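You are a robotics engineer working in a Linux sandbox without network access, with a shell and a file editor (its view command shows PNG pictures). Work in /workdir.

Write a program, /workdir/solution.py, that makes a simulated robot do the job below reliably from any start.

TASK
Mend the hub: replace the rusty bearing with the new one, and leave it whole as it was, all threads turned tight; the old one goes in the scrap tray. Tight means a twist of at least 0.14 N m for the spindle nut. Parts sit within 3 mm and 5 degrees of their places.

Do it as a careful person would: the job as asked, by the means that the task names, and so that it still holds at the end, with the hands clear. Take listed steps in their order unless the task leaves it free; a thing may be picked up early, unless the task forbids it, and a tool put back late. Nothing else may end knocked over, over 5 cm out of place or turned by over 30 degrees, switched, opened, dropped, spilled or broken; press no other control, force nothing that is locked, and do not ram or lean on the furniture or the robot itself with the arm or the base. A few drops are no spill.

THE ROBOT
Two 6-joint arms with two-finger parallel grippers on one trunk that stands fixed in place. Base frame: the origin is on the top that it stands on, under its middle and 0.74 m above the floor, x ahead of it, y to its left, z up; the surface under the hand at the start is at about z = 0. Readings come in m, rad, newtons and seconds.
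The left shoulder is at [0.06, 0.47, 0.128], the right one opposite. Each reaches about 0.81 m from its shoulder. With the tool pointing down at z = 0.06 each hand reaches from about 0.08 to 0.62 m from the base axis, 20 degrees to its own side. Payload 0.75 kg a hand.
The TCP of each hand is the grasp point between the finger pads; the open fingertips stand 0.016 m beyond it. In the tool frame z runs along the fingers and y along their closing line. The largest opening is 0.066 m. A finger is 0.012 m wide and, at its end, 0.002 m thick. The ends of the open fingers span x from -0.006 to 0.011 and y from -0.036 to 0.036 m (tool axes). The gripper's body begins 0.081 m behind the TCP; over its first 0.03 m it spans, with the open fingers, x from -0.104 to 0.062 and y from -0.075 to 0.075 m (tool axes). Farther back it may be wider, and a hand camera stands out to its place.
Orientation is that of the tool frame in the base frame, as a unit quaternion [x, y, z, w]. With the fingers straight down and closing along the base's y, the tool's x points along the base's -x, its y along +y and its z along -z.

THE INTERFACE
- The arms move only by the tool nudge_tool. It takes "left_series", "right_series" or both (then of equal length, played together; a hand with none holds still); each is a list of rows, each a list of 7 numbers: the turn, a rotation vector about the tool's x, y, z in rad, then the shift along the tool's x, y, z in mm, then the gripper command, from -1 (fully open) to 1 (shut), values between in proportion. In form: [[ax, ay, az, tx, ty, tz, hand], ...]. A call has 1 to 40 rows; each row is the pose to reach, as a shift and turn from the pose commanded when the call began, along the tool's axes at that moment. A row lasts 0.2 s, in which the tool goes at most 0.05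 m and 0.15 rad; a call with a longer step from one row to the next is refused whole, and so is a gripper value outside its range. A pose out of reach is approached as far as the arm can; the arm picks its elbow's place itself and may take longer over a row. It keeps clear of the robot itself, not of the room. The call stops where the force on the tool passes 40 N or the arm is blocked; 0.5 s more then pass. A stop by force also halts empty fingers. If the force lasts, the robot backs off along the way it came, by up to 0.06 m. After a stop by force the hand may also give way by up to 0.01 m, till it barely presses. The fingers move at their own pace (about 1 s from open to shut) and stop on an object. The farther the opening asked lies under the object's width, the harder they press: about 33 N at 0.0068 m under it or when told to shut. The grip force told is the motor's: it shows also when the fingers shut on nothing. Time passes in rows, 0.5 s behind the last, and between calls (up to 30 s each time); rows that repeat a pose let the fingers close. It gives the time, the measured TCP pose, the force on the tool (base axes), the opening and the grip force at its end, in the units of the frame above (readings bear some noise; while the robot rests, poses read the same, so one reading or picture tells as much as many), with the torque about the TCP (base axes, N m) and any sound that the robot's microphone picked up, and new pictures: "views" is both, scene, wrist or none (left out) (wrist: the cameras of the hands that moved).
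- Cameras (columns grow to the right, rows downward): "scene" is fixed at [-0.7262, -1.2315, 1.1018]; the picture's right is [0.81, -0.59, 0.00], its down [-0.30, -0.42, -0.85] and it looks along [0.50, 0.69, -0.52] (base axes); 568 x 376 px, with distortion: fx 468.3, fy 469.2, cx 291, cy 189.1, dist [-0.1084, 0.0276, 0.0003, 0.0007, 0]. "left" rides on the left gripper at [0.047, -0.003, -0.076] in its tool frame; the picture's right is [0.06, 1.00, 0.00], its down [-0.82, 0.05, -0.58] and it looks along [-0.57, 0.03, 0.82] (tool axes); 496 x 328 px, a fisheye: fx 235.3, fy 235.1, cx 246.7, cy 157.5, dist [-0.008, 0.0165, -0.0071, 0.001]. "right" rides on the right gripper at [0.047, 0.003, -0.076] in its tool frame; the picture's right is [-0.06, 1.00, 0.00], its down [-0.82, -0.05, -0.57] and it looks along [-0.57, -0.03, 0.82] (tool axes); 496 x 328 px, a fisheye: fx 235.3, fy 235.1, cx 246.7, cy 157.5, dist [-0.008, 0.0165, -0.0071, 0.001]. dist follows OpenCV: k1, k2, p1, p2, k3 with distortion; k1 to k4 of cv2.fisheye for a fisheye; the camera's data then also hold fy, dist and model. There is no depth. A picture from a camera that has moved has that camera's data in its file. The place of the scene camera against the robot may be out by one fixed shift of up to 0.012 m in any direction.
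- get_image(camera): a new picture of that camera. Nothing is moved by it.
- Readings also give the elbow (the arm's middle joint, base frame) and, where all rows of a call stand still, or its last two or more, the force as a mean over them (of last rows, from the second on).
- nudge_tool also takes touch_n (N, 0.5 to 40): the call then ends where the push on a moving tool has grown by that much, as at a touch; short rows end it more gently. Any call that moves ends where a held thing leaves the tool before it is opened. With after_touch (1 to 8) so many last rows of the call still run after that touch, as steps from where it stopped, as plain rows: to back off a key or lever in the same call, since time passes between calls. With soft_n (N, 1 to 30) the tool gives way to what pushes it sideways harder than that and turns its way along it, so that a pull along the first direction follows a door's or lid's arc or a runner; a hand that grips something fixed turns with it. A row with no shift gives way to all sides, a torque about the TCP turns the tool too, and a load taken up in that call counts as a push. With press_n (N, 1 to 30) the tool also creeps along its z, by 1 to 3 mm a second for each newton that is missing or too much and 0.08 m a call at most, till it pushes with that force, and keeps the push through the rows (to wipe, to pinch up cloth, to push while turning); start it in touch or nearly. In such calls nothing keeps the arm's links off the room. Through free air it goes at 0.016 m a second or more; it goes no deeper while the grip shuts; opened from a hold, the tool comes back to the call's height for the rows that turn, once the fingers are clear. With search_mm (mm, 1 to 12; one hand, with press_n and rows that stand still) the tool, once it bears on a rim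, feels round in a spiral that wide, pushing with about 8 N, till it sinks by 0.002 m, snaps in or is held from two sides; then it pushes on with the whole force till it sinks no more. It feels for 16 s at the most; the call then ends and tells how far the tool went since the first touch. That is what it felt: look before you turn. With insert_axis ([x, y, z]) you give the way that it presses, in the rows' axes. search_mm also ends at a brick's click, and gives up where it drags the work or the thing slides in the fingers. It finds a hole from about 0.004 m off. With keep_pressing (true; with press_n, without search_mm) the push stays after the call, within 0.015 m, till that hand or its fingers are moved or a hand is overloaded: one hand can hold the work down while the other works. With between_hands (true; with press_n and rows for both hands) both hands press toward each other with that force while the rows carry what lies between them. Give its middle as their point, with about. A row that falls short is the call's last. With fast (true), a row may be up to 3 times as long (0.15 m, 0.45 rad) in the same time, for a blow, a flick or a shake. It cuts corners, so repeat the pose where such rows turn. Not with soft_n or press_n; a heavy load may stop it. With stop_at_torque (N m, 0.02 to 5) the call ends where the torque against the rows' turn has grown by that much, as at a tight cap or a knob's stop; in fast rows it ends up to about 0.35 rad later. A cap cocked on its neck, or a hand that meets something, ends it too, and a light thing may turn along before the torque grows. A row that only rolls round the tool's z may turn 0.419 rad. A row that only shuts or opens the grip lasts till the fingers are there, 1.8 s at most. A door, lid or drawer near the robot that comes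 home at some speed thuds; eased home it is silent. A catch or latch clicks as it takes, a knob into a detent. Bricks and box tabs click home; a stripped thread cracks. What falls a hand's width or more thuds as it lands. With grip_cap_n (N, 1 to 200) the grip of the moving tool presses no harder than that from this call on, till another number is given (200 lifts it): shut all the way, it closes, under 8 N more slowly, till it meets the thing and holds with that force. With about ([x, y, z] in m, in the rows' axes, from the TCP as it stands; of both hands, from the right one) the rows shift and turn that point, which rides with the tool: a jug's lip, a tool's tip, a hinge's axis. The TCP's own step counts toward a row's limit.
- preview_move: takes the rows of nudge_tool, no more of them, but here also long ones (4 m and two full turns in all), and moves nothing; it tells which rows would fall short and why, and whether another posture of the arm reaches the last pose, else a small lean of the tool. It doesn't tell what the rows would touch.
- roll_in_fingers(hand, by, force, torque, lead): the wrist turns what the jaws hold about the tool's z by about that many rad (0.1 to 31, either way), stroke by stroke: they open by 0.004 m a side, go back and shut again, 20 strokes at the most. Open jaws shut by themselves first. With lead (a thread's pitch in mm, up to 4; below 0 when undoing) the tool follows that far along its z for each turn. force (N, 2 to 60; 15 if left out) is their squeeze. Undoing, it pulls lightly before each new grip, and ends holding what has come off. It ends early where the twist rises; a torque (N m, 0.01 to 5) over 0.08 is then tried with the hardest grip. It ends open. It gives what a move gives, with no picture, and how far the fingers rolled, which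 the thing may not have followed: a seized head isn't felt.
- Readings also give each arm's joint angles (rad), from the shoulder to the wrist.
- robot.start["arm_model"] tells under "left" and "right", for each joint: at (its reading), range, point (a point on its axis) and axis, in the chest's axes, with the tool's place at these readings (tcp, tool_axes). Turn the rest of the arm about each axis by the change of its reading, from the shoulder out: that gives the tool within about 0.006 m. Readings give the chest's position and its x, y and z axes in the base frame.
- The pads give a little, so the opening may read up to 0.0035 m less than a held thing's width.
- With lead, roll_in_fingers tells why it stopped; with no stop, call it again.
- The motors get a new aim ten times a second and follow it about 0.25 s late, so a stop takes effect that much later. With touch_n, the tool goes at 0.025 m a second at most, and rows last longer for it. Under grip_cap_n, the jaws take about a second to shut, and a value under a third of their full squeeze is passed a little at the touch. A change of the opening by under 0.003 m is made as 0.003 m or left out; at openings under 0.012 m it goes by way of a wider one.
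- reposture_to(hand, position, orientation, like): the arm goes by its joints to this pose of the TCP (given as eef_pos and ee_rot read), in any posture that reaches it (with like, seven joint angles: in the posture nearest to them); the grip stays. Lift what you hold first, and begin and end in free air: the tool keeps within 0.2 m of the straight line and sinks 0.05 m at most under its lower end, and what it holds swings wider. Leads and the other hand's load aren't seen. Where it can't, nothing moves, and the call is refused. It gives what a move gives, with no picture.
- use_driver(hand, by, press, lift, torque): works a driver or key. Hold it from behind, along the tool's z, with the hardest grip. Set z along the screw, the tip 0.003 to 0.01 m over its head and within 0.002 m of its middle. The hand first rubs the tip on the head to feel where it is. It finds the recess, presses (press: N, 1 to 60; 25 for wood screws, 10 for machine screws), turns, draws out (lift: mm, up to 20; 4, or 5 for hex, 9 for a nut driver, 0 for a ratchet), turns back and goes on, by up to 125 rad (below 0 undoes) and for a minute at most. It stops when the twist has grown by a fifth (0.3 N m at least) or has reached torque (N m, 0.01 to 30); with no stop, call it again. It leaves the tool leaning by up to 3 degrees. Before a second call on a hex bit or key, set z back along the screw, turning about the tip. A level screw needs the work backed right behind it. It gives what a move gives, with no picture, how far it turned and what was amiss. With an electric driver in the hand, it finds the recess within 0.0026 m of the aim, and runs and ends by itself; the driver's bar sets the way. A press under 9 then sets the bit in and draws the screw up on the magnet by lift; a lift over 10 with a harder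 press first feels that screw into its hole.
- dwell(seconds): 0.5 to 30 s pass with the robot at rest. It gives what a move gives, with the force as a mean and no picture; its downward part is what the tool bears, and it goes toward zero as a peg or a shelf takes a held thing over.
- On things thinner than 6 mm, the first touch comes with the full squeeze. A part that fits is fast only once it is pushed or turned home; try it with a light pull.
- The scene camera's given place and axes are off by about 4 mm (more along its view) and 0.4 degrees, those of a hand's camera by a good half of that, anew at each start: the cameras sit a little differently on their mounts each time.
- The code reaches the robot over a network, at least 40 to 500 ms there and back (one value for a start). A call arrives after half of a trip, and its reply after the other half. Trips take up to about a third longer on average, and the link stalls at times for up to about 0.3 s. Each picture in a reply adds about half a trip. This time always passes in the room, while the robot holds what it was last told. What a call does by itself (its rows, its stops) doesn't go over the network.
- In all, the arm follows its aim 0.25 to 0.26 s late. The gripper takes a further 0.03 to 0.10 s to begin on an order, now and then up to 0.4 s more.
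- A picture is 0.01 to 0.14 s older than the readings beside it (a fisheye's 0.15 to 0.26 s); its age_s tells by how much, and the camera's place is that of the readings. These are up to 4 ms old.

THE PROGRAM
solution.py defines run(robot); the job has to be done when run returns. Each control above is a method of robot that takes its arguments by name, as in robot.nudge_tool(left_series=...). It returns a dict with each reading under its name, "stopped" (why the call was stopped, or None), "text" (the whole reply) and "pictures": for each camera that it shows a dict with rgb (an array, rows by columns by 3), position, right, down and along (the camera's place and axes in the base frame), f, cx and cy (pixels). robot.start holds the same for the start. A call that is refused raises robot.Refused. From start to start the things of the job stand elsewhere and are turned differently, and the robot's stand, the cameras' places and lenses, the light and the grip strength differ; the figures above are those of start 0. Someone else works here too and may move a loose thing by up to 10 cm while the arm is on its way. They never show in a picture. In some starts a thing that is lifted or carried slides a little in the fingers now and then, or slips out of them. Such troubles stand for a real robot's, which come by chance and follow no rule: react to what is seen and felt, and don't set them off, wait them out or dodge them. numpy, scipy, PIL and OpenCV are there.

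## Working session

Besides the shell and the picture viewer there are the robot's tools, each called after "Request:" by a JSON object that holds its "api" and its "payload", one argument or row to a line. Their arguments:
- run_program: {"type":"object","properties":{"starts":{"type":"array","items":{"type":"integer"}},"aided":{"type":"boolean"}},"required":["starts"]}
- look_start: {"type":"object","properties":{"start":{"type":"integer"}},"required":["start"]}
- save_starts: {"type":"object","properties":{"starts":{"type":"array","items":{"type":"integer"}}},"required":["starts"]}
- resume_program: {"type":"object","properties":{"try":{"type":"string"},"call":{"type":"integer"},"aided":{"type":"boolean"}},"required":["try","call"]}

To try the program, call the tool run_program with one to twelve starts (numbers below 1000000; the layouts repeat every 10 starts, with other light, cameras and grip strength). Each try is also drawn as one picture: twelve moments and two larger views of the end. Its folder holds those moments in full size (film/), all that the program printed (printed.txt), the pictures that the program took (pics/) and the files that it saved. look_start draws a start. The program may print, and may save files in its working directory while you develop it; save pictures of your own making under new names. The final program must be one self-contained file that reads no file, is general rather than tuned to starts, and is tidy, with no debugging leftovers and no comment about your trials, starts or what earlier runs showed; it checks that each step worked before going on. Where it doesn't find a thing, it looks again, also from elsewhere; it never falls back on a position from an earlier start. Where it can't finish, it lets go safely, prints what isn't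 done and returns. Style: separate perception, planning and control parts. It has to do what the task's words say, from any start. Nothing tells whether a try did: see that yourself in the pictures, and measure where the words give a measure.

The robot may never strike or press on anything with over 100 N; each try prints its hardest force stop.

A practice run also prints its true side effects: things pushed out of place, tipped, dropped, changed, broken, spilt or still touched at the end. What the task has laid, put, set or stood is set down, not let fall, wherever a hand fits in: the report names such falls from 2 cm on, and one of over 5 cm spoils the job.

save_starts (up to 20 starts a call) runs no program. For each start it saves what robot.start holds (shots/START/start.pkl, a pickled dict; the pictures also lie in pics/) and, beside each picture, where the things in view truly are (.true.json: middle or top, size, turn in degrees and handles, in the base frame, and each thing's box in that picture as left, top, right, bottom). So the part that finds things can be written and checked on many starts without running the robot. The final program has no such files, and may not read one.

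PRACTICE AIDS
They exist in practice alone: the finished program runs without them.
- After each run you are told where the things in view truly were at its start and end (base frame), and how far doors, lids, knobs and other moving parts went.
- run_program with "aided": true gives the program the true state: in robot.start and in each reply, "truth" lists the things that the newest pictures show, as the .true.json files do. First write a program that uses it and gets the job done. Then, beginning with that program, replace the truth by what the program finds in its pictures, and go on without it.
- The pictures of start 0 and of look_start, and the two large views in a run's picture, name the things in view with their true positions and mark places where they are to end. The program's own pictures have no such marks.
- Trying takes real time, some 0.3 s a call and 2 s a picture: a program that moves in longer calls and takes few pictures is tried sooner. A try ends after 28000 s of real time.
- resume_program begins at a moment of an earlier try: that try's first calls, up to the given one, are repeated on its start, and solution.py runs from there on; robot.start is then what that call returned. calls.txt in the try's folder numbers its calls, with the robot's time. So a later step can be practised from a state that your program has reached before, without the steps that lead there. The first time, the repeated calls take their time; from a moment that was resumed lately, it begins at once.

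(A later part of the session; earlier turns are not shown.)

```bash
cd /workdir; cat src/13_find.py src/20_plan.py
```

```text
def fit(view, shape, guess, radius, depth, lean=0.01):
    """The best pose of a shape within radius of a guess and within depth of its height."""
    spread = np.r_[[2 * radius] * 2, max(depth, 0.0005) / 2, lean, lean, 0.2]
    turns = [turn(spin * UP) for spin in np.arange(0, shape.period or 0.1, 0.13)]
    if lean > 0.045:
        turns += [turn(lean * heading(k * np.pi / 3)) @ spun for k in range(6) for spun in turns]
    rough = [pose for spun in turns
             for pose in search(view, shape, replace(guess, axes=guess.axes @ spun), radius, depth)]
    fits = []
    for pose in sorted(rough, key=lambda pose: -pose.score)[:4]:
        prior = Pose(guess.place, turn_between(pose.axes[:, 2], guess.axes[:, 2]) @ pose.axes)
        fits.append(refine(view, shape, pose, spread, prior))
    return best_of(fits)


def fit_hub(view, guess, radius, depth, lean=0.03, spin=np.pi / 4, capped=False):
    """The hub by its rims, or with its cap on by flange and cap; then by its studs as well."""
    rims, tubes = HUB_RINGS, HUB_TUBES
    if capped:
        lift = CAP.seat - HUB.seat
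        rims = *HUB_RINGS[:2], *((points + lift * UP, tangents) for points, tangents in CAP_RINGS)
        tubes = [(0.0, 0.026, FLANGE_TOP, 0.072), (0.0, 0.0215, 0.0, 0.028 + lift)]
    whole = Shape.of(*rims, *stud_outlines(), tubes=tubes, period=np.pi / 2)
    pose = fit(view, Shape.of(*rims, tubes=tubes), guess, radius, depth, lean)
    spread = np.r_[[0.004] * 3, lean, lean, 0.1]
    return refine(view, whole, refine(view, whole, best_spin(view, whole, pose, spin), spread), spread)


def fit_part(view, part, guess, radius, depth, lean=0.02):
    """A part near a guess. Only where it stands upright is it tried at every spin."""
    if part is HUB:
        return fit_hub(view, guess, radius, depth)
    return fit(view, part.shape if guess.tilt < 1 else replace(part.shape, period=0.0), guess, radius, depth, lean)


def fit_twice(views, part, guesses, radius, depth):
    """The pose of a part that two views agree on best. Parallax between them and a wrong colour count against it."""
    fits = sorted((fit_part(views[0], part, guess, radius, depth, 0.04) for guess in guesses), key=part.merit)
    shape, base = replace(part.shape, period=0.0), unit(views[1].camera.place - views[0].camera.place)
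    agreed = []
    for first in fits[-24:]:
        second = fit(views[1], shape, first, 0.003, 0.002, 0.04)
        parallax = abs((part.middle(second) - part.middle(first)) @ base)
        doubt = 50 * max(parallax - 0.002, 0.0) + 1.2 * max(off_colour(views[0], part, first) - 0.12, 0.0)
        agreed.append(replace(first, score=np.sqrt(first.score * second.score) - doubt))
    return max(agreed, key=part.merit)


def fit_held(view, part, guess, hand):
    """A part in the fingers of a hand: near a guess, unless it is seen much better slid or tipped."""
    shape, middle = replace(part.shape, period=0.0), part.middle(guess)
    fits = [(0.0, fit(view, shape, guess, 0.004, 0.003, 0.02))]
    for angle in np.arange(-4, 5) * 0.2 if fits[0][1].score < SURE else []:
        spin = turn(angle * hand.axes[:, 1])
        pose = fit(view, shape, Pose(middle + spin @ (guess.place - middle), spin @ guess.axes), 0.007, 0.009, 0.03)
        _, y, z = part.middle(hand.local(pose))
        if abs(y) < 0.002 and z < FINGER_REACH + part.extent(pose.tilt):
            fits.append((0.08 + 0.2 * abs(angle), pose))
    return max(fits, key=lambda entry: entry[1].score - entry[0])[1]


def fit_fixture(view, guess, radius, depth, lean=0.03):
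    """The bare fixture: its plate first, then the spindle's tip, which shows how it leans."""
    plate = fit(view, BARE_PLATE, guess, radius, depth, min(lean, 0.04))
    tip = fit(view, SPINDLE_TIP, plate, 0.003 + 0.2 * lean, 0.0)
    leaning = turn_between(plate.axes[:, 2], unit(tip.along(SPINDLE_TOP) - plate.place))
    spread = np.r_[[0.004] * 3, 0.03, 0.03, 0.1]
    return refine(view, FIXTURE, replace(plate, axes=leaning @ plate.axes), spread)


def blobs(mask, least):
    """The cells of each patch of a mask that has some size, the largest first."""
    count, labels, stats, _ = cv2.connectedComponentsWithStats(mask.astype(np.uint8))
    order = sorted(range(1, count), key=lambda k: -stats[k, cv2.CC_STAT_AREA])
    return [np.argwhere(labels == k) for k in order if stats[k, cv2.CC_STAT_AREA] >= least]


def find_capped_hub(view):
    """The hub under the red patch that looks most like it."""
    red = (view.chroma[..., 0] > 0.55) & (view.chroma[..., 1] < 0.4 * view.chroma[..., 0]) & (view.usable > 0)
    places = [view.on_level(cells.mean(axis=0)[::-1], CAP.seat + 0.025) for cells in blobs(red, 150)[:3]]
    return best_of(fit_hub(view, Pose(at_height(place, HUB.seat)), 0.02, 0.015, 0.04, capped=True) for place in places)


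def off_colour(view, part, pose):
    """How far the colour at a pose is from that of a part."""
    pixels = view.project(pose.apply(circle(0.8 * part.radius, part.height / 2)[0]))
    colours = sample(view.tint, pixels)[sample(view.usable, pixels) > 0.99]
    return norm(np.minimum(np.median(colours, axis=0), RED[0]) - part.colour) if part.colour and len(colours) else 0.0


def oddness(view, z):
    """For each cell, from 0 to 1, how unlike bare wood it looks at a height."""
    shade = cv2.medianBlur(np.clip(view.bright, 0, 255).astype(np.uint8), 51)
    odd = np.maximum(np.linalg.norm(view.tint, axis=2) / 0.2, np.abs(np.log((view.bright + 5) / (shade + 5.0))) / 0.5)
    return sample((np.minimum(odd, 1) * view.usable).astype(np.float32), view.project(GRID + z * UP))


def peaks(values, least, allowed):
    """The places where a map is higher than all round, the highest first."""
    cells = np.argwhere((values >= cv2.dilate(values, np.ones((7, 7)))) & (values > least) & allowed)
    return [GRID[tuple(cell)] for cell in sorted(cells, key=lambda cell: -values[tuple(cell)])]


def find_upright(views, part, allowed):
    """The poses in which some view shows a part standing on the bench, the likeliest first."""
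    poses, found, size = [], [], part.radius / CELL
    for view in views:
        odd = oddness(view, part.height / 2)
        patches = cv2.GaussianBlur(odd, (0, 0), 0.6 * size) - cv2.GaussianBlur(odd, (0, 0), 1.8 * size)
        poses += [fit_part(view, part, Pose(place), 0.012, 0.012, 0.01) for place in peaks(patches, 0.08, allowed)[:8]]
    for pose in sorted(poses, key=lambda pose: -pose.score):
        if pose.score > 0.3 and all(apart(pose.place, other.place) > 0.03 for other in found):
            found.append(Pose(at_height(pose.place, 0.0), turn(pose.yaw * UP), pose.score))
    return found


def looks_of(view):
    """The colour of each cell just above the bench, and whether it is seen."""
    pixels = view.project(GRID + 0.01 * UP)
    return sample(np.dstack([view.chroma, 0.5 * np.log(view.bright + 6)]), pixels), sample(view.usable, pixels) > 0.99


def find_changes(earlier, views, part, allowed):
    """Where something of a part's size has appeared since the earlier looks from the same places."""
    change = seen = np.zeros(GRID.shape[:2])
    for (old, was_seen), view in zip(earlier, views):
        new, usable = looks_of(view)
        usable &= was_seen
        new -= np.median((new - old)[usable], axis=0)
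        beyond = np.maximum(new - cv2.dilate(old, np.ones((3, 3))), cv2.erode(old, np.ones((3, 3))) - new)
        change = change + usable * np.clip(beyond.max(axis=2) / 0.15, 0, 1) * oddness(view, 0.01)
        seen = seen + usable
    return peaks(cv2.GaussianBlur(change / np.maximum(seen, 1.5), (0, 0), 0.6 * part.radius / CELL), 0.08, allowed)


def find_tray(views):
    """The yellow tray's pose, with the share of its area that was seen as its score."""
    seen = yellow = np.zeros(GRID.shape[:2])
    for view in views:
        pixels = view.project(GRID + TRAY_HEIGHT * 0.8 * UP)
        usable, colour = sample(view.usable, pixels) > 0.99, sample(view.tint, pixels)
        seen, yellow = seen + usable, yellow + usable * (colour[..., 1] > 0.35) * (np.abs(colour[..., 0]) < 0.2)
    patches = blobs(closed(yellow > 0.45 * seen + 0.01, 0.01), 0.15 * TRAY_SIZE.prod() / CELL ** 2)
    if not patches:
        return Pose(np.zeros(3))
    middle, size, angle = cv2.minAreaRect(GRID[tuple(patches[0].T)][:, :2].astype(np.float32))
    yaw = np.radians(angle) + (size[0] < size[1]) * np.pi / 2
    return Pose(np.r_[middle, 0.0], turn(yaw * UP), float(np.prod(size) / TRAY_SIZE.prod()))


def free_wood(views, axis):
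    """The cells that most views show as bare wood; round the hub, which hides them, one is enough."""
    seen = wood = np.zeros(GRID.shape[:2])
    for view in views:
        pixels = view.project(GRID)
        usable, colour = sample(view.usable, pixels) > 0.99, sample(view.tint, pixels)
        seen, wood = seen + usable, wood + usable * (np.abs(colour) < [0.12, 0.16]).all(axis=2)
    free = ~closed(wood <= 0.6 * seen * ~cells_round(axis, ROUND_FIXTURE), 0.01)
    for cells in blobs(~free, 1):
        free[tuple(cells.T)] = len(cells) * CELL ** 2 < 0.003
    return free


def closed(mask, radius):
    size = 2 * round(radius / CELL) + 1
    disc = cv2.getStructuringElement(cv2.MORPH_ELLIPSE, (size, size))
    return cv2.morphologyEx(mask.astype(np.uint8), cv2.MORPH_CLOSE, disc) > 0


def cells_round(place, radius):
    return np.linalg.norm((GRID - place)[..., :2], axis=2) < radius


# ---------------------------------------------------------------- planning

TALL = 0.28
MAST = np.zeros(3)
MAST_RADIUS = 0.04
STUD_YAW = 1.4
STUD_LEAN = 0.49
STUD_OPENING = 0.024
PAD = np.array([FINGER_MIDDLE, 0.0, 0.007])
HUB_HIGH = SPINDLE_TOP + 0.016
HUB_LOW = 0.07
LEAN_RANGE = -0.75, 0.6
ROLLS = np.radians(np.arange(-135, 136, 15))
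ASKEW = 0.15
ASIDE = 0.022


def hand_points(opening):
    """Points in the tool frame that outline the fingers, their rail, the cameras and the wrist."""
    half = [[FINGER_MIDDLE, opening / 2 + 0.003, FINGER_REACH], [0.062, 0.015, -0.07]]
    half += [[x * width, opening / 2 + out, z] for x in (-1, 1) for width, out, z in
             ((0.014, 0.015, -0.01), (0.028, 0.028, -0.045))]
    half += [[x, y, -0.075] for x in (-0.03, 0.0, 0.03) for y in (0.025, 0.05, 0.075)]
    half += [[x, y, -0.085] for x in (-0.104, -0.085, -0.065, -0.045) for y in (0.0, 0.024)]
    half += [[-0.104, y, -0.115] for y in (0.0, 0.024)]
    half += [[x, 0.035, z] for x in (-0.035, 0.035) for z in (-0.13, -0.17, -0.21)]
    return np.vstack([half, np.array(half) * [1, -1, 1]])


def grasp_over(foot, tips, yaw):
    """The hand with its fingers down round an axis, their tips at some height over its foot."""
    axes = hand_axes(yaw)
    return Pose(foot + (tips + FINGER_REACH) * UP - FINGER_MIDDLE * axes[:, 0], axes)


def grasp_round(part, pose, yaw, lean):
    """The hand with its fingertips just past the middle of a part."""
    axes = hand_axes(yaw, lean)
    past = part.height / 2 - part.grip + 0.003 * np.sin(pose.tilt)
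    return Pose(part.middle(pose) + axes @ [-FINGER_MIDDLE, 0.0, past - FINGER_REACH], axes)


def steadied(pose):
    """A pose without the small tilt that the camera lends an upright thing."""
    return Pose(pose.place, turn(pose.yaw * UP), pose.score) if pose.tilt < ASKEW else pose


def squared(part, pose, yaw):
    """The nearest yaw at which the jaws meet a part squarely: across its axis, or on its flats."""
    if np.sin(pose.tilt) > ASKEW:
        return yaw + wrap(bearing_of(pose.axes[:, 2]) - yaw, np.pi)
    return yaw + wrap(pose.yaw - np.pi / 2 - yaw, part.shape.period) if part.shape.period else yaw


@dataclass
class Load:
    """A part in the fingers, with its pose in the tool frame."""
    part: Part
    pose: Pose

    @property
    def lean(self):
        """How the hand has to lean for the part to stand upright."""
        return float(np.arctan2(self.pose.axes[0, 2], -self.pose.axes[2, 2]))

    def hand_over(self, place, yaw, tilt=0.0):
        """The hand that holds the part with its lowest point at a place, as upright as it can or at a tilt."""
        axes = hand_axes(yaw, np.clip(self.lean * (abs(self.lean) > 0.05) + tilt, *LEAN_RANGE))
        middle = place + self.part.extent(Pose(place, axes).carry(self.pose).tilt) * UP
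        return Pose(middle - axes @ self.part.middle(self.pose), axes)


def leaning(arm, place):
    """The hand leaning out to its own side, where its camera looks straight down."""
    return Pose(np.asarray(place, float), hand_axes(arm.outward * STUD_YAW, STUD_LEAN))


def stud_grasp(arm, hub, angle):
    """The hand on that stud of a hub which lies nearest to a heading, seen from the left hand."""
    angle = angle + wrap(hub.yaw - angle, np.pi / 2)
    stud = hub.apply(arm.outward * STUD_CIRCLE * heading(angle - hub.yaw) + HUB.grip * UP)
    return leaning(arm, stud - leaning(arm, stud).axes @ PAD)


def posts_of(part, pose):
    """The room that a part takes, as upright posts."""
    if part is not HUB:
        return [(part.middle(pose), part.radius + 0.005, max(part.span(pose)[1], 0.02))]
    studs = [pose.apply(STUD_CIRCLE * heading(k * np.pi / 2)) for k in range(4)]
    return [(place, radius, pose.place[2] + height) for place, radius, height in
            [(pose.place, HUB.radius + 0.003, FLANGE_TOP), (pose.place, 0.03, HUB.height),
             *((stud, 0.009, STUD_TOP) for stud in studs)]]


def tray_cells(tray, margin=0.0):
    return (np.abs((GRID - tray.place) @ tray.axes)[..., :2] < TRAY_SIZE / 2 + margin).all(axis=2)


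def distance_to(cells):
    return CELL * cv2.distanceTransform((~cells).astype(np.uint8), cv2.DIST_L2, 5)


def shortfall(value, wanted):
    return np.maximum(wanted - value, 0.0)


@dataclass
class HubPlan:
    """Where the hub waits, the heading of the stud that the left hand takes, and how awkward that is."""
    spot: np.ndarray
    angle: float
    cost: float


class Bench:
    """What is known of the bench: the spindle's foot, the bare wood, the tray, and where the parts are."""

    def __init__(self):
        self.axis = self.free = self.tray = self.hub_plan = None
        self.places, self.bad_spots, self.misses = {}, [], []

    def seat(self, part):
        return Pose(self.axis + part.seat * UP)

    def on_bench(self, part):
        return part in self.places and part.span(self.places[part])[0] < 0.02

    def in_tray(self, part):
        offset = self.tray.local(self.places[part]).place
        return self.on_bench(part) and (np.abs(offset[:2]) < TRAY_SIZE / 2 - 0.012).all()

    def in_line(self, pose):
        return pose.tilt < ASKEW and apart(pose.place, self.axis) < 0.005

    def in_seat(self, part, pose):
        return self.in_line(pose) and abs(pose.place[2] - part.seat) < 0.005

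    def threaded(self, part):
        """Whether a part is upright round the spindle."""
        return part in self.places and self.in_line(self.places[part])

    def seated(self, part):
        return part in self.places and self.in_seat(part, self.places[part])

    def miss(self, part):
        """Note that a part was not where it seemed to be."""
        if part in self.places:
            self.misses.append((part, part.middle(self.places[part])))

    def belief(self, part, pose, expected):
        """How likely a find is: more so on the spindle if it was lost there, less so where it was missed."""
        misses = sum(other is part and norm(place - part.middle(pose)) < 0.008 for other, place in self.misses)
        return part.merit(pose) + 0.08 * (expected and self.in_seat(part, pose)) - 0.12 * misses

    def set_hub(self, place):
        """Note where the hub stands. The outer bearing rides in it, unless it lies on the bench."""
        self.places[HUB] = replace(self.places[HUB], place=place)
        if not self.on_bench(OUTER):
            self.places[OUTER] = Pose(place + (OUTER.seat - HUB.seat) * UP)

    def top(self):
        """The height of the highest thing on the spindle."""
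        return max([SPINDLE_TOP] + [part.span(pose)[1] for part, pose in self.places.items()])

    def open_to(self, part):
        """The cells where a part may have come to lie: on or by the wood, the tray and the fixture."""
        cells = (distance_to(self.free) < 0.03) | tray_cells(self.tray) | cells_round(self.axis, ROUND_FIXTURE)
        cells &= ~cells_round(self.axis, 0.03) & ~cells_round(MAST, MAST_RADIUS + 0.01)
        for other in filter(self.on_bench, self.places):
            cells &= ~cells_round(other.middle(self.places[other]), min(other.radius, 0.03)) | (other is part)
        return cells

    def small_posts(self):
        """The room that the spindle's stack and the small parts on the bench take."""
        parked = [part for part in self.places if self.on_bench(part) and part is not HUB]
        return [(self.axis, CAP.radius, CAP.seat + CAP.height),
                *(post for part in parked for post in posts_of(part, self.places[part]))]

    def planner(self, without=(), posts=()):
        taken = [post for part, pose in self.places.items() if part not in without for post in posts_of(part, pose)]
        return Planner(self, [*taken, *posts])

    def hub_parking(self, arms, without=(), angles=None):
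        stack = [part for part in self.places if part is HUB or not self.on_bench(part)]
        return self.planner([*stack, *without]).hub_parking(arms, self.places[HUB], angles)

    def parking(self, arms, part):
        """A spot for a small part that leaves room for the hub."""
        kept = [] if self.on_bench(HUB) else [(self.hub_plan.spot, HUB.radius + 0.01, HUB.height)]
        return self.planner(posts=kept).parking(arms, part)


class Planner:
    """Finds room on the bench for parts and hands. Posts are (place, radius, height)."""

    LEVELS = np.array([0.001, 0.015, 0.036, 0.05, 0.075, 0.101, 0.115, 0.15, TALL + 0.005])

    def __init__(self, bench, posts):
        axis, tray = bench.axis, bench.tray
        low = cells_round(axis, ROUND_FIXTURE) | tray_cells(tray, 0.03)
        heights = np.where(bench.free, 0.0, np.where(low, 0.013, TALL))
        heights[tray_cells(tray)] = TRAY_HEIGHT
        heights[tray_cells(tray, -0.012)] = TRAY_FLOOR
        fixed = [(MAST, MAST_RADIUS, 2 * TALL), (axis, 0.025, RUSTY.seat), (axis, 0.012, SPINDLE_TOP)]
        for place, radius, height in fixed + posts:
            heights = np.maximum(heights, height * cells_round(place, radius))
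        self.axis = axis
        self.distances = np.array([distance_to(heights >= level) - distance_to(heights < level)
                                   for level in self.LEVELS])
        usable = np.all([self.distances[0] > 0.025, *(~cells_round(spot, 0.025) for spot in bench.bad_spots)], axis=0)
        self.spots = GRID[::2, ::2][usable[::2, ::2]]

    def room(self, points):
        """How far each point is from the nearest thing that stands higher than it."""
        cells = np.round((points - GRID[0, 0])[..., :2] / CELL).astype(int)
        cells = np.clip(cells, 0, np.array(GRID.shape[:2]) - 1)
        level = np.maximum(np.searchsorted(self.LEVELS, points[..., 2] - 0.005) - 1, 0)
        return self.distances[level, cells[..., 0], cells[..., 1]]

    def hand_room(self, pose, opening, shifts=np.zeros((1, 3))):
        return self.room(pose.apply(hand_points(opening)) + shifts[:, None]).min(axis=1)

    def awkwardness(self, arm, hand, opening):
        """How much room a hand lacks, and a little for a wrist that is far from mid roll."""
        lacks = shortfall(self.room(hand.apply(hand_points(opening))), 0.035)
        roll = abs(wrap(hand_yaw(hand.axes) - arm.chain.facing(hand.place)))
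        return lacks.max() + lacks.mean() + 0.003 * roll + 0.1 * shortfall(-roll, -2.6)

    def roomiest(self, arm, place, hand_at, opening):
        """Of the hand's poses over a place at all yaws, the one with the most room."""
        return min((hand_at(arm.chain.facing(place) + roll) for roll in ROLLS),
                   key=lambda hand: self.awkwardness(arm, hand, opening))

    def viewpoint(self, arm, place):
        """The hand a little above a place, as low and as upright as there is room for, also to its sides."""
        def hand_at(above, lean, yaw):
            axes = hand_axes(yaw, lean)
            return Pose(place + above * UP - FINGER_REACH * axes[:, 2], axes)

        opening = FULL_OPENING + 2 * ASIDE
        hands = [self.roomiest(arm, place, partial(hand_at, above, lean), opening)
                 for lean in (0.0, 0.55) for above in (0.025, 0.05, 0.09)]
        return max(hands, key=lambda hand: min(self.hand_room(hand, opening)[0], 0.01))

    def grasp(self, arm, part, pose, opening, failed):
        """The yaw and lean at which to take a part: along its axis if there is room, and not as it has failed."""
        choices = []
        for roll in ROLLS:
            yaw = squared(part, pose, arm.chain.facing(pose.place) + roll)
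            along = np.arctan2(pose.axes[:, 2] @ heading(yaw), pose.axes[2, 2]) * (pose.tilt > ASKEW)
            for lean in (np.clip(along, *LEAN_RANGE), 0.0, -0.35, 0.3, *LEAN_RANGE):
                hand = grasp_round(part, pose, yaw, lean)
                cost = self.awkwardness(arm, hand, opening) + 0.02 * abs(lean - along) + 0.015 * (lean != along)
                cost += sum(0.05 * shortfall(norm(turn_vector(hand.axes @ axes.T)), 0.6) for axes in failed)
                choices.append((cost, yaw, lean))
        return min(choices)[1:]

    def detour(self, arm, start, end):
        """A pose halfway between two others, set aside if the hand needs room on the way."""
        middle = arm.chain.between(start, end, 2)[0]
        across = heading(bearing_of(end.place - start.place) + np.pi / 2)

        def cost(aside):
            via = middle.shifted(aside * across)
            way = arm.chain.between(start, via, 5) + arm.chain.between(via, end, 5)
            room = [self.hand_room(pose, FULL_OPENING)[0] for pose in way]
            return shortfall(np.array(room), 0.03).sum() + 0.05 * abs(aside)

        return middle.shifted(min((0.0, 0.03, -0.03, 0.06, -0.06), key=cost) * across)

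    def parking(self, arms, part):
        """A free spot near the spindle where these arms reach a small part."""
        hands = [grasp_over(np.zeros(3), part.grip, yaw) for yaw in np.arange(-np.pi, np.pi, np.pi / 6)]
        room = np.max([self.hand_room(hand, FULL_OPENING, self.spots) for hand in hands], axis=0)
        lacks = 2 * shortfall(self.room(self.spots), part.radius + 0.03) + shortfall(room, 0.03)
        for arm in arms:
            out = np.linalg.norm((self.spots - arm.chain.shoulder)[:, :2], axis=1)
            lacks += shortfall(out, 0.2) + shortfall(-out, -0.47 if len(arms) == 1 else -0.53)
        return self.spots[np.argmin(10 * lacks + np.linalg.norm(self.spots - self.axis, axis=1))]

    def hub_parking(self, arms, hub, angles):
        """A free spot that both hands reach with the hub, and which studs they take, unless that is given."""
        choices = []
        for angle in angles or [np.pi / 2 + wrap(hub.yaw - way * 0.2, np.pi / 2) + way * 0.2 for way in (-1, 1)]:
            lacks = (shortfall(self.room(self.spots), 0.055)
                     + shortfall(self.room(self.spots + 0.022 * UP), HUB.radius + 0.02))
            strain = np.zeros(len(self.spots))
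            for arm in arms:
                hand = stud_grasp(arm, replace(hub, place=np.zeros(3)), angle)
                wrist = hand.along(-WRIST_BEHIND) + HUB_LOW * UP
                reach = np.linalg.norm(self.spots + wrist - arm.chain.shoulder, axis=1)
                lacks += shortfall(self.hand_room(hand, STUD_OPENING, self.spots), 0.02) + shortfall(-reach, -0.57)
                strain = np.maximum(strain, reach)
            cost = 30 * lacks + strain + 8 * shortfall(-strain, -0.525) + np.linalg.norm(self.spots - self.axis, axis=1)
            choices.append(HubPlan(self.spots[cost.argmin()], angle, cost.min()))
        return min(choices, key=lambda plan: plan.cost)
```

```bash
cd /workdir; cat src/30_arm.py src/40_hand.py
```

```text
# ----------------------------------------------------------------- control

JOINTS = [0, 1, 3, 4, 5, 6]


class Trouble(Exception):
    """A step did not work."""


def leans(hand):
    return bool(hand.axes[2, 2] > -0.96)


class Chain:
    """The kinematics of one arm."""

    def __init__(self, model, chest):
        self.zero = np.array(model["at"])[JOINTS]
        self.points = chest.apply(np.array(model["point"])[JOINTS])
        axes = np.array(model["axis"])[JOINTS] @ chest.axes.T
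        self.axes = axes / np.linalg.norm(axes, axis=1, keepdims=True)
        self.tool = chest.carry(Pose(np.array(model["tcp"]),
                                     Rotation.from_matrix(np.transpose(model["tool_axes"])).as_matrix()))
        self.shoulder = self.points[1]

    def forward(self, angles):
        """The tool's pose and its Jacobian."""
        link, points, axes = Pose(np.zeros(3)), [], []
        for point, axis, angle in zip(self.points, self.axes, angles - self.zero):
            points.append(link.apply(point))
            axes.append(link.axes @ axis)
            spin = turn(axis * angle)
            link = link.carry(Pose(point - spin @ point, spin))
        tool = link.carry(self.tool)
        return tool, np.vstack([np.cross(axes, tool.place - points).T, np.transpose(axes)])

    def inverse(self, pose, angles):
        for _ in range(40):
            tool, jacobian = self.forward(angles)
            error = np.r_[pose.place - tool.place, turn_vector(pose.axes @ tool.axes.T)]
            if norm(error) < 1e-6:
                break
            step = np.linalg.solve(jacobian.T @ jacobian + 1e-6 * np.eye(6), jacobian.T @ error)
            angles = angles + step * min(1.0, 0.3 / np.abs(step).max())
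        return angles

    def facing(self, place):
        """The heading from the shoulder to a place: there the wrist is at mid roll."""
        return bearing_of(place - self.shoulder)

    def unwound(self, pose):
        facing = self.facing(pose.along(-WRIST_BEHIND))
        return facing + wrap(hand_yaw(pose.axes) - facing)

    def rows_needed(self, start, end, step):
        spin = self.unwound(end) - self.unwound(start)
        lean = norm(turn_vector(end.axes @ (turn(spin * UP) @ start.axes).T))
        return int(np.ceil(max(norm(end.place - start.place) / step, np.hypot(spin, lean) / 0.11, 1)))

    def between(self, start, end, count):
        """Poses on the straight way from start to end, the wrist rolling within its range."""
        spin = self.unwound(end) - self.unwound(start)
        lean = turn_vector(turn(-spin * UP) @ end.axes @ start.axes.T)
        return [Pose(start.place + t * (end.place - start.place), turn(t * spin * UP) @ turn(t * lean) @ start.axes)
                for t in np.arange(1, count + 1) / count]


class Arm:
    """One arm. Its joints stick within a band round their command, which it leads them by."""

    def __init__(self, robot, side):
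        self.robot, self.side = robot, side
        self.outward = 1 if side == "left" else -1
        start = robot.start
        self.chain = Chain(start["arm_model"][side],
                           Pose(np.array(start["chest position"]), np.transpose(start["chest axes"])))
        self.errors = {}
        self.edge = np.full(6, 0.5)
        self.jaw = -1.0
        self.heard = ""
        self.read(start)
        self.anchor()
        picture = start["pictures"][side]
        self.mount = calibrate_mount(picture, self.reading.local(camera_of(picture)), self.opening)

    def read(self, reply):
        self.stopped = reply.get("stopped")
        self.heard += " ".join(line for line in reply.get("text", "").splitlines() if line.startswith("heard"))
        self.reading = Pose(np.array(reply[self.side + "_eef_pos"], float),
                            Rotation.from_quat(reply[self.side + "_ee_rot"]).as_matrix())
        angles = np.array(reply[self.side + "_joint angles"], float)[JOINTS]
        self.angles = self.chain.inverse(self.reading, angles)
        self.opening = reply[self.side + "_gripper_width"]
        self.force = np.array(reply[self.side + "_contact_force"], float)
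        self.torque = np.array(reply[self.side + "_torque"], float)

    def _error(self, pose):
        """What puts a reading right, as learnt with the hand upright or leaning like this."""
        tilt, shift = self.errors.get(leans(pose), self.errors.get(not leans(pose), np.zeros((2, 3))))
        return turn(turn(self.chain.facing(pose.place) * UP) @ tilt), shift

    @property
    def pose(self):
        """Where the hand truly is, as far as that is known."""
        tilt, shift = self._error(self.reading)
        return Pose(self.reading.place + shift, tilt @ self.reading.axes)

    def levelled(self, upright):
        """Where an upright thing stands that the camera saw leaning."""
        fix = turn_between(upright.axes[:, 2], UP)
        return Pose(self.pose.place + fix @ (upright.place - self.pose.place), fix @ upright.axes, upright.score)

    def calibrate(self, upright, place):
        """Learn the hand's errors from how its camera saw an upright thing at a known place."""
        tilt, shift = self._error(self.reading)
        tilt = turn_vector(turn_between(upright.axes[:, 2], UP) @ tilt)
        shift = shift + place - self.levelled(upright).place
        self.errors[leans(self.reading)] = turn(-self.chain.facing(self.reading.place) * UP) @ tilt, shift
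        self.anchor()

    def _led(self, angles):
        """The command that holds the joints at these angles, each at its edge of the band."""
        reach = apart(self.chain.forward(angles)[0].along(-WRIST_BEHIND), self.chain.shoulder)
        width = np.array([2, 8 + 66 * reach, 11, 2.5, 6, 2]) * 1e-3
        middle = np.array([0, -3 - 42 * reach, 3, 8, -4, 0]) * 1e-3
        return self.chain.forward(angles + middle + (self.edge - 0.5) * width)[0]

    def anchor(self):
        """Take the hand to stand free where it is read."""
        self.planned = self.angles
        self.command = self._led(self.angles)
        self.aim = self.pose

    def ends_of_way(self, goal):
        """The planned pose and the goal, both as they would be read."""
        self.aim = goal
        tilt, shift = self._error(goal)
        return self.chain.forward(self.planned)[0], Pose(goal.place - shift, tilt.T @ goal.axes)

    def commands_along(self, poses):
        commands, angles = [], self.planned
        for pose in poses:
            angles = self.chain.inverse(pose, angles)
            moving = np.abs(angles - self.planned) > 0.0012
            self.edge = np.where(moving, angles > self.planned, self.edge)
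            self.planned = np.where(moving, angles, self.planned)
            commands.append(self._led(self.planned))
        return commands

    def rows_for(self, commands):
        steps = [self.command.local(command) for command in commands]
        self.command = commands[-1]
        return [[*turn_vector(step.axes).tolist(), *(1000 * step.place).tolist(), self.jaw] for step in steps]

    def call(self, rows, **options):
        return send({self: rows}, **options)

    def lead(self, goal, step=0.03):
        """Carry the command on to a goal, whether or not the hand has followed so far."""
        return lead_together({self: goal}, step)

    def move(self, goal, step=0.03):
        self.anchor()
        if not self.lead(goal, step):
            raise Trouble(f"the {self.side} arm was stopped on its way: {self.stopped}")

    def settle(self, goal, within=0.0008, step=0.03):
        """Move till the hand is read at the goal. Stuck joints slip in jumps, so each new try has a run-up."""
        self.move(goal, step)
        for _ in range(4):
            off = goal.local(self.pose)
            if norm(off.place * [1, 1, 0.5]) < within and norm(turn_vector(off.axes)) < 12 * within:
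                break
            self.anchor()
            commands, nearer = [], self.chain.between(self.pose, goal, 4)[2 if norm(off.place) < 0.003 else 3]
            for pose in (nearer.shifted(0.012 * UP), nearer):
                ends = self.ends_of_way(pose)
                commands += self.commands_along(self.chain.between(*ends, max(self.chain.rows_needed(*ends, step), 3)))
                commands.append(commands[-1])
            if not play({self: commands[:-1]}):
                raise Trouble(f"the {self.side} arm was stopped: {self.stopped}")
        if norm(self.pose.place - goal.place) > 0.006 + 2 * within:
            raise Trouble(f"the {self.side} hand does not get to its place")

    def ease(self):
        """Take the strain off a hand that bears on something."""
        ease_together([self])

    def set_jaws(self, opening):
        self.jaw = float(np.clip(1 - 2 * opening / FULL_OPENING, -1, 1))

    def jaws(self, opening):
        self.set_jaws(opening)
        self.call([[0.0] * 6 + [self.jaw]] * 2)

    def lower(self, z, step=0.004):
        """Go straight down to a height; True if the hand comes to bear on something before."""
        return lower_together([self], self.aim.place[2] - z, step)

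    def roll(self, angle, pace=0.4, **options):
        """Turn the wrist alone, anticlockwise from above; False if it was stopped."""
        steps = int(np.ceil(abs(angle) / pace))
        for first in range(0, steps, 36):
            count = min(steps - first, 36)
            rows = [[0.0, 0.0, -angle * min(k, count) / steps, 0.0, 0.0, 0.0, self.jaw] for k in range(1, count + 3)]
            if not self.call(rows, **options):
                return False
        self.edge[5] = angle > 0
        self.anchor()
        return True

    def look(self):
        picture = self.robot.get_image(camera=self.side)["pictures"][self.side]
        view = View(picture, self.pose.carry(self.mount))
        for outline in finger_outlines(self.opening):
            view.hide(self.pose.apply(outline))
        return view


def send(rows, **options):
    """One call with rows for one arm or both; False if it was stopped or refused."""
    arms = list(rows)
    robot = arms[0].robot
    try:
        reply = robot.nudge_tool(**{arm.side + "_series": rows[arm] for arm in arms}, **options)
    except robot.Refused as refusal:
        reply = {**robot.dwell(seconds=0.5), "stopped": str(refusal)}
    for arm in arms:
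        arm.read(reply)
        if arm.stopped:
            arm.edge = np.full(6, 0.5)
            arm.anchor()
    return not reply["stopped"]


def play(commands):
    """Send equally long lists of commands to the arms; False if they were stopped."""
    for first in range(0, len(next(iter(commands.values()))), 38):
        rows = {arm: arm.rows_for(poses[first:first + 38]) for arm, poses in commands.items()}
        if not send({arm: series + series[-1:] * 2 for arm, series in rows.items()}):
            return False
    return True


def lead_through(stages, step):
    """Carry the commands of the arms on through one set of goals after the other."""
    commands = {arm: [] for arm in stages[0]}
    for goals in stages:
        ways = {arm: arm.ends_of_way(goal) for arm, goal in goals.items()}
        count = max(arm.chain.rows_needed(*ends, step) for arm, ends in ways.items())
        for arm, ends in ways.items():
            commands[arm] += arm.commands_along(arm.chain.between(*ends, count))
    return play(commands)


def lead_together(goals, step):
    return lead_through([goals], step)


def ease_together(arms):
    commands = {}
    for arm in arms:
        arm.edge, arm.planned, arm.aim = np.full(6, 0.5), arm.angles, arm.pose
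        commands[arm] = arm.chain.between(arm.command, arm._led(arm.angles), 4)
    play(commands)


def lower_together(arms, depth, step):
    """Go down by a depth in steps; True as soon as the hands lag and the force has grown."""
    least_lag = least_force = np.inf
    for _ in range(int(np.ceil(depth / step))):
        if not lead_together({arm: arm.aim.shifted(-step * UP) for arm in arms}, 0.003):
            return True
        lag = np.mean([arm.pose.place[2] - arm.aim.place[2] for arm in arms])
        force = np.mean([arm.force[2] for arm in arms])
        if force - least_force > 3.5 and lag - least_lag > 0.003 or force > max(least_force + 5.5, 11.5):
            return True
        least_lag, least_force = min(least_lag + 0.0004, lag), min(least_force + 0.5, force)
    return False


class Hand(Arm):
    """An arm at work on the bench, and the small part in its fingers."""

    def __init__(self, robot, side, bench):
        super().__init__(robot, side)
        self.bench = bench
        self.partner = self.load = None
        self.failed = []

    def over_spindle(self, tips):
        return grasp_over(self.bench.axis, tips, self.chain.facing(self.bench.axis))

    def travel(self, goal, within=0.0008):
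        """Up, across above all that stands on the spindle, and down to a goal."""
        start = self.pose
        if apart(goal.place, start.place) > 0.04 or norm(turn_vector(goal.axes @ start.axes.T)) > 0.3:
            if self.partner.pose.place[2] < 0.28:
                stand_by(self.partner)
            hang = max(FINGER_REACH, start.place[2] - self.load_height() if self.load else 0.0)
            start, end = (Pose(at_height(pose.place, max(pose.place[2], self.bench.top() + hang + 0.018)), pose.axes)
                          for pose in (start, goal))
            for pose in (start, self.bench.planner().detour(self, start, end), end):
                self.move(pose)
                self.check_hold()
        self.settle(goal, within)
        self.check_hold()

    def holds(self):
        return self.load is not None and self.opening > max(self.load.part.width - 0.006, SPINDLE_WIDTH + 0.002)

    def check_hold(self):
        if self.load and not self.holds():
            raise Trouble(f"the {self.load.part.name} slipped from the fingers")

    def load_height(self):
        return self.load.part.span(self.pose.carry(self.load.pose))[0]

    def grip(self, part, pose):
        self.jaws(0.0)
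        if not -0.003 < self.opening - part.width < max(0.005, 2 * part.radius - part.width + 0.002):
            self.bench.miss(part)
            raise Trouble(f"the fingers do not find the {part.name}")
        held = self.pose.local(steadied(pose))
        self.load, self.heard = Load(part, held.shifted(part.middle(held) * [0, -1, 0])), ""

    def gauge(self):
        """Look how the part lies in the fingers, in which it may have slid or tipped."""
        self.check_hold()
        seen = fit_held(self.look(), self.load.part, self.pose.carry(self.load.pose), self.pose)
        if seen.score > SEEN:
            self.load.pose = self.pose.local(seen)

    def reach_seat(self, part):
        """Bring the open fingers round a part that sits in its place on the spindle."""
        if part is WASHER:
            self.set_jaws(2 * part.radius + 0.003)
            self.travel(self.over_spindle(HUB.seat + HUB.height + 0.006))
            self.lower(part.seat + FINGER_REACH - 0.008, 0.003)
            self.ease()
        else:
            self.set_jaws(FULL_OPENING)
            self.travel(self.over_spindle(part.seat + part.height + 0.006))
            self.settle(self.over_spindle(part.seat + part.grip), step=0.01)
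        return self.bench.seat(part)

    def reach_for(self, part):
        """Bring the open fingers round a loose part, looking at it twice on the way."""
        pose, opening = self.bench.places[part], min(2 * part.radius + 0.018, FULL_OPENING)
        yaw, lean = self.bench.planner(without=[part]).grasp(self, part, pose, opening, self.failed)
        self.failed.append(hand_axes(yaw, lean))
        self.set_jaws(FULL_OPENING)
        for above, radius in ((0.045, 0.025 if self.bench.on_bench(part) else 0.008), (0.01, 0.005)):
            rise = 2 * part.extent(pose.tilt) - part.grip + above
            self.travel(grasp_round(part, pose, yaw, lean).shifted(rise * UP), 0.002)
            pose = fit_part(self.look(), part, steadied(pose), radius, 0.003 + 0.4 * radius)
            if pose.score < SEEN:
                self.bench.miss(part)
                raise Trouble(f"the {part.name} is not where it was")
            yaw = squared(part, pose, yaw)
            self.set_jaws(opening)
        goal = grasp_round(part, steadied(pose), yaw, lean)
        if part is not WASHER or pose.tilt > ASKEW:
            self.settle(goal, step=0.01)
            return pose
        self.settle(goal.shifted(0.008 * UP), step=0.01)
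        if self.lower(goal.place[2] - 0.012, 0.003):
            self.ease()
            return Pose(at_height(pose.place, self.pose.place[2] - FINGER_REACH))
        self.settle(goal, step=0.01)
        return pose

    def take(self, part):
        """Grip a part where it is, and draw it up and off."""
        if part is NUT and self.bench.threaded(NUT):
            unscrew(self)
        else:
            self.grip(part, self.reach_seat(part) if self.bench.seated(part) else self.reach_for(part))
        self.draw_up()
        self.failed, self.bench.misses = [], []

    def comes_free(self):
        """Pull lightly on what the hand holds; True if it follows."""
        start = self.pose.place[2]
        for _ in range(5):
            self.lead(self.aim.shifted(0.004 * UP), 0.004)
            if self.pose.place[2] > start + 0.003:
                return True
            if self.force[2] < -19:
                break
        self.ease()
        return False

    def draw_up(self):
        """Lift the load straight up; on the spindle, by small steps till it gives and then past the tip."""
        part, start, rise = self.load.part, self.pose, 0.02
        if apart(start.place, self.bench.axis) < 0.03:
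            self.anchor()
            while self.pose.place[2] < start.place[2] + 0.012:
                moved = self.lead(self.aim.shifted(0.004 * UP), 0.004)
                self.check_hold()
                if not moved or self.aim.place[2] > start.place[2] + 0.06:
                    raise Trouble(f"the {part.name} does not come up")
            rise = max(SPINDLE_TOP + 0.01 - self.load_height(), 0.0)
        self.move(Pose(at_height(start.place, self.pose.place[2] + rise), start.axes), 0.008)
        self.gauge()
        self.bench.places.pop(part, None)

    def let_go(self, spare=0.016):
        part = self.load.part
        self.ease()
        self.bench.places[part] = steadied(self.pose.carry(self.load.pose))
        self.load = None
        self.jaws(self.opening + spare)
        self.move(self.pose.shifted((max(part.height, part.width) - part.grip + 0.012) * UP), 0.01)

    def set_down(self, spot):
        part = self.load.part
        goal = self.bench.planner().roomiest(self, spot, partial(self.load.hand_over, spot), self.opening + 0.016)
        self.travel(goal.shifted(0.018 * UP), 0.002)
        borne = self.lower(goal.place[2] - 0.022)
        self.check_hold()
        if not borne or self.load_height() > spot[2] + 0.011:
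            self.bench.bad_spots.append(spot)
            raise Trouble(f"the {part.name} does not come to stand")
        self.let_go()
        self.bench.places[part] = part.lying(self.bench.places[part])

    def park(self, *others):
        """Set the load down where this hand and others can take it."""
        self.set_down(self.bench.parking([self, *others], self.load.part))

    def bring_over(self, height, yaw=None):
        """Hold the load over the spindle with its foot at a height."""
        foot = self.bench.axis + height * UP
        yaw = self.chain.facing(foot) if yaw is None else yaw
        self.travel(self.load.hand_over(foot, yaw), 0.002)
        self.gauge()
        self.settle(self.load.hand_over(foot, yaw), 0.0006)

    def slide_down(self, height, beyond=0.012):
        """Lower the load along the spindle till its foot is at a height, feeling past what catches it."""
        part = self.load.part
        for _ in range(3):
            self.lower(self.aim.place[2] - (self.load_height() - height) - beyond, 0.003)
            self.check_hold()
            if self.load_height() > height + 0.003 and part is not WASHER:
                down = self.reading.axes.T @ -UP
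                self.call([[0.0] * 6 + [self.jaw]] * 3, press_n=8, search_mm=3, insert_axis=down.tolist())
                self.anchor()
            if self.load_height() < height + 0.003:
                return
        raise Trouble(f"the {part.name} does not go down the spindle")

    def clear(self):
        """Leave the work. What the fingers still hold is parked if it comes free; True if it was."""
        self.ease()
        if self.holds() and self.comes_free():
            self.draw_up()
            self.park()
            return True
        if self.load and apart(self.pose.place, self.bench.axis) < 0.015:
            self.bench.places[self.load.part] = self.bench.seat(self.load.part)
        self.load = None
        if self.jaw > 0 and self.opening > 0.004:
            self.jaws(self.opening + 0.006)
        if self.pose.place[2] < 0.17:
            self.move(Pose(at_height(self.pose.place, 0.17), self.pose.axes), 0.01)
        return False

    def give_up(self):
        """Lower a load till something bears it, and open."""
        if self.holds():
            self.ease()
            self.lower(0.0)
            self.let_go(0.008)


def stand_by(*hands):
    """Up and out to the side, where a hand is in nobody's way."""
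    for hand in hands:
        hand.anchor()
    low = {hand: Pose(at_height(hand.pose.place, 0.2), hand.pose.axes) for hand in hands if hand.pose.place[2] < 0.19}
    if low:
        lead_together(low, 0.03)
    for hand in hands:
        if not hand.load:
            hand.set_jaws(FULL_OPENING)
    lead_together({hand: leaning(hand, [0.2, hand.outward * 0.33, 0.32]) for hand in hands}, 0.03)
```

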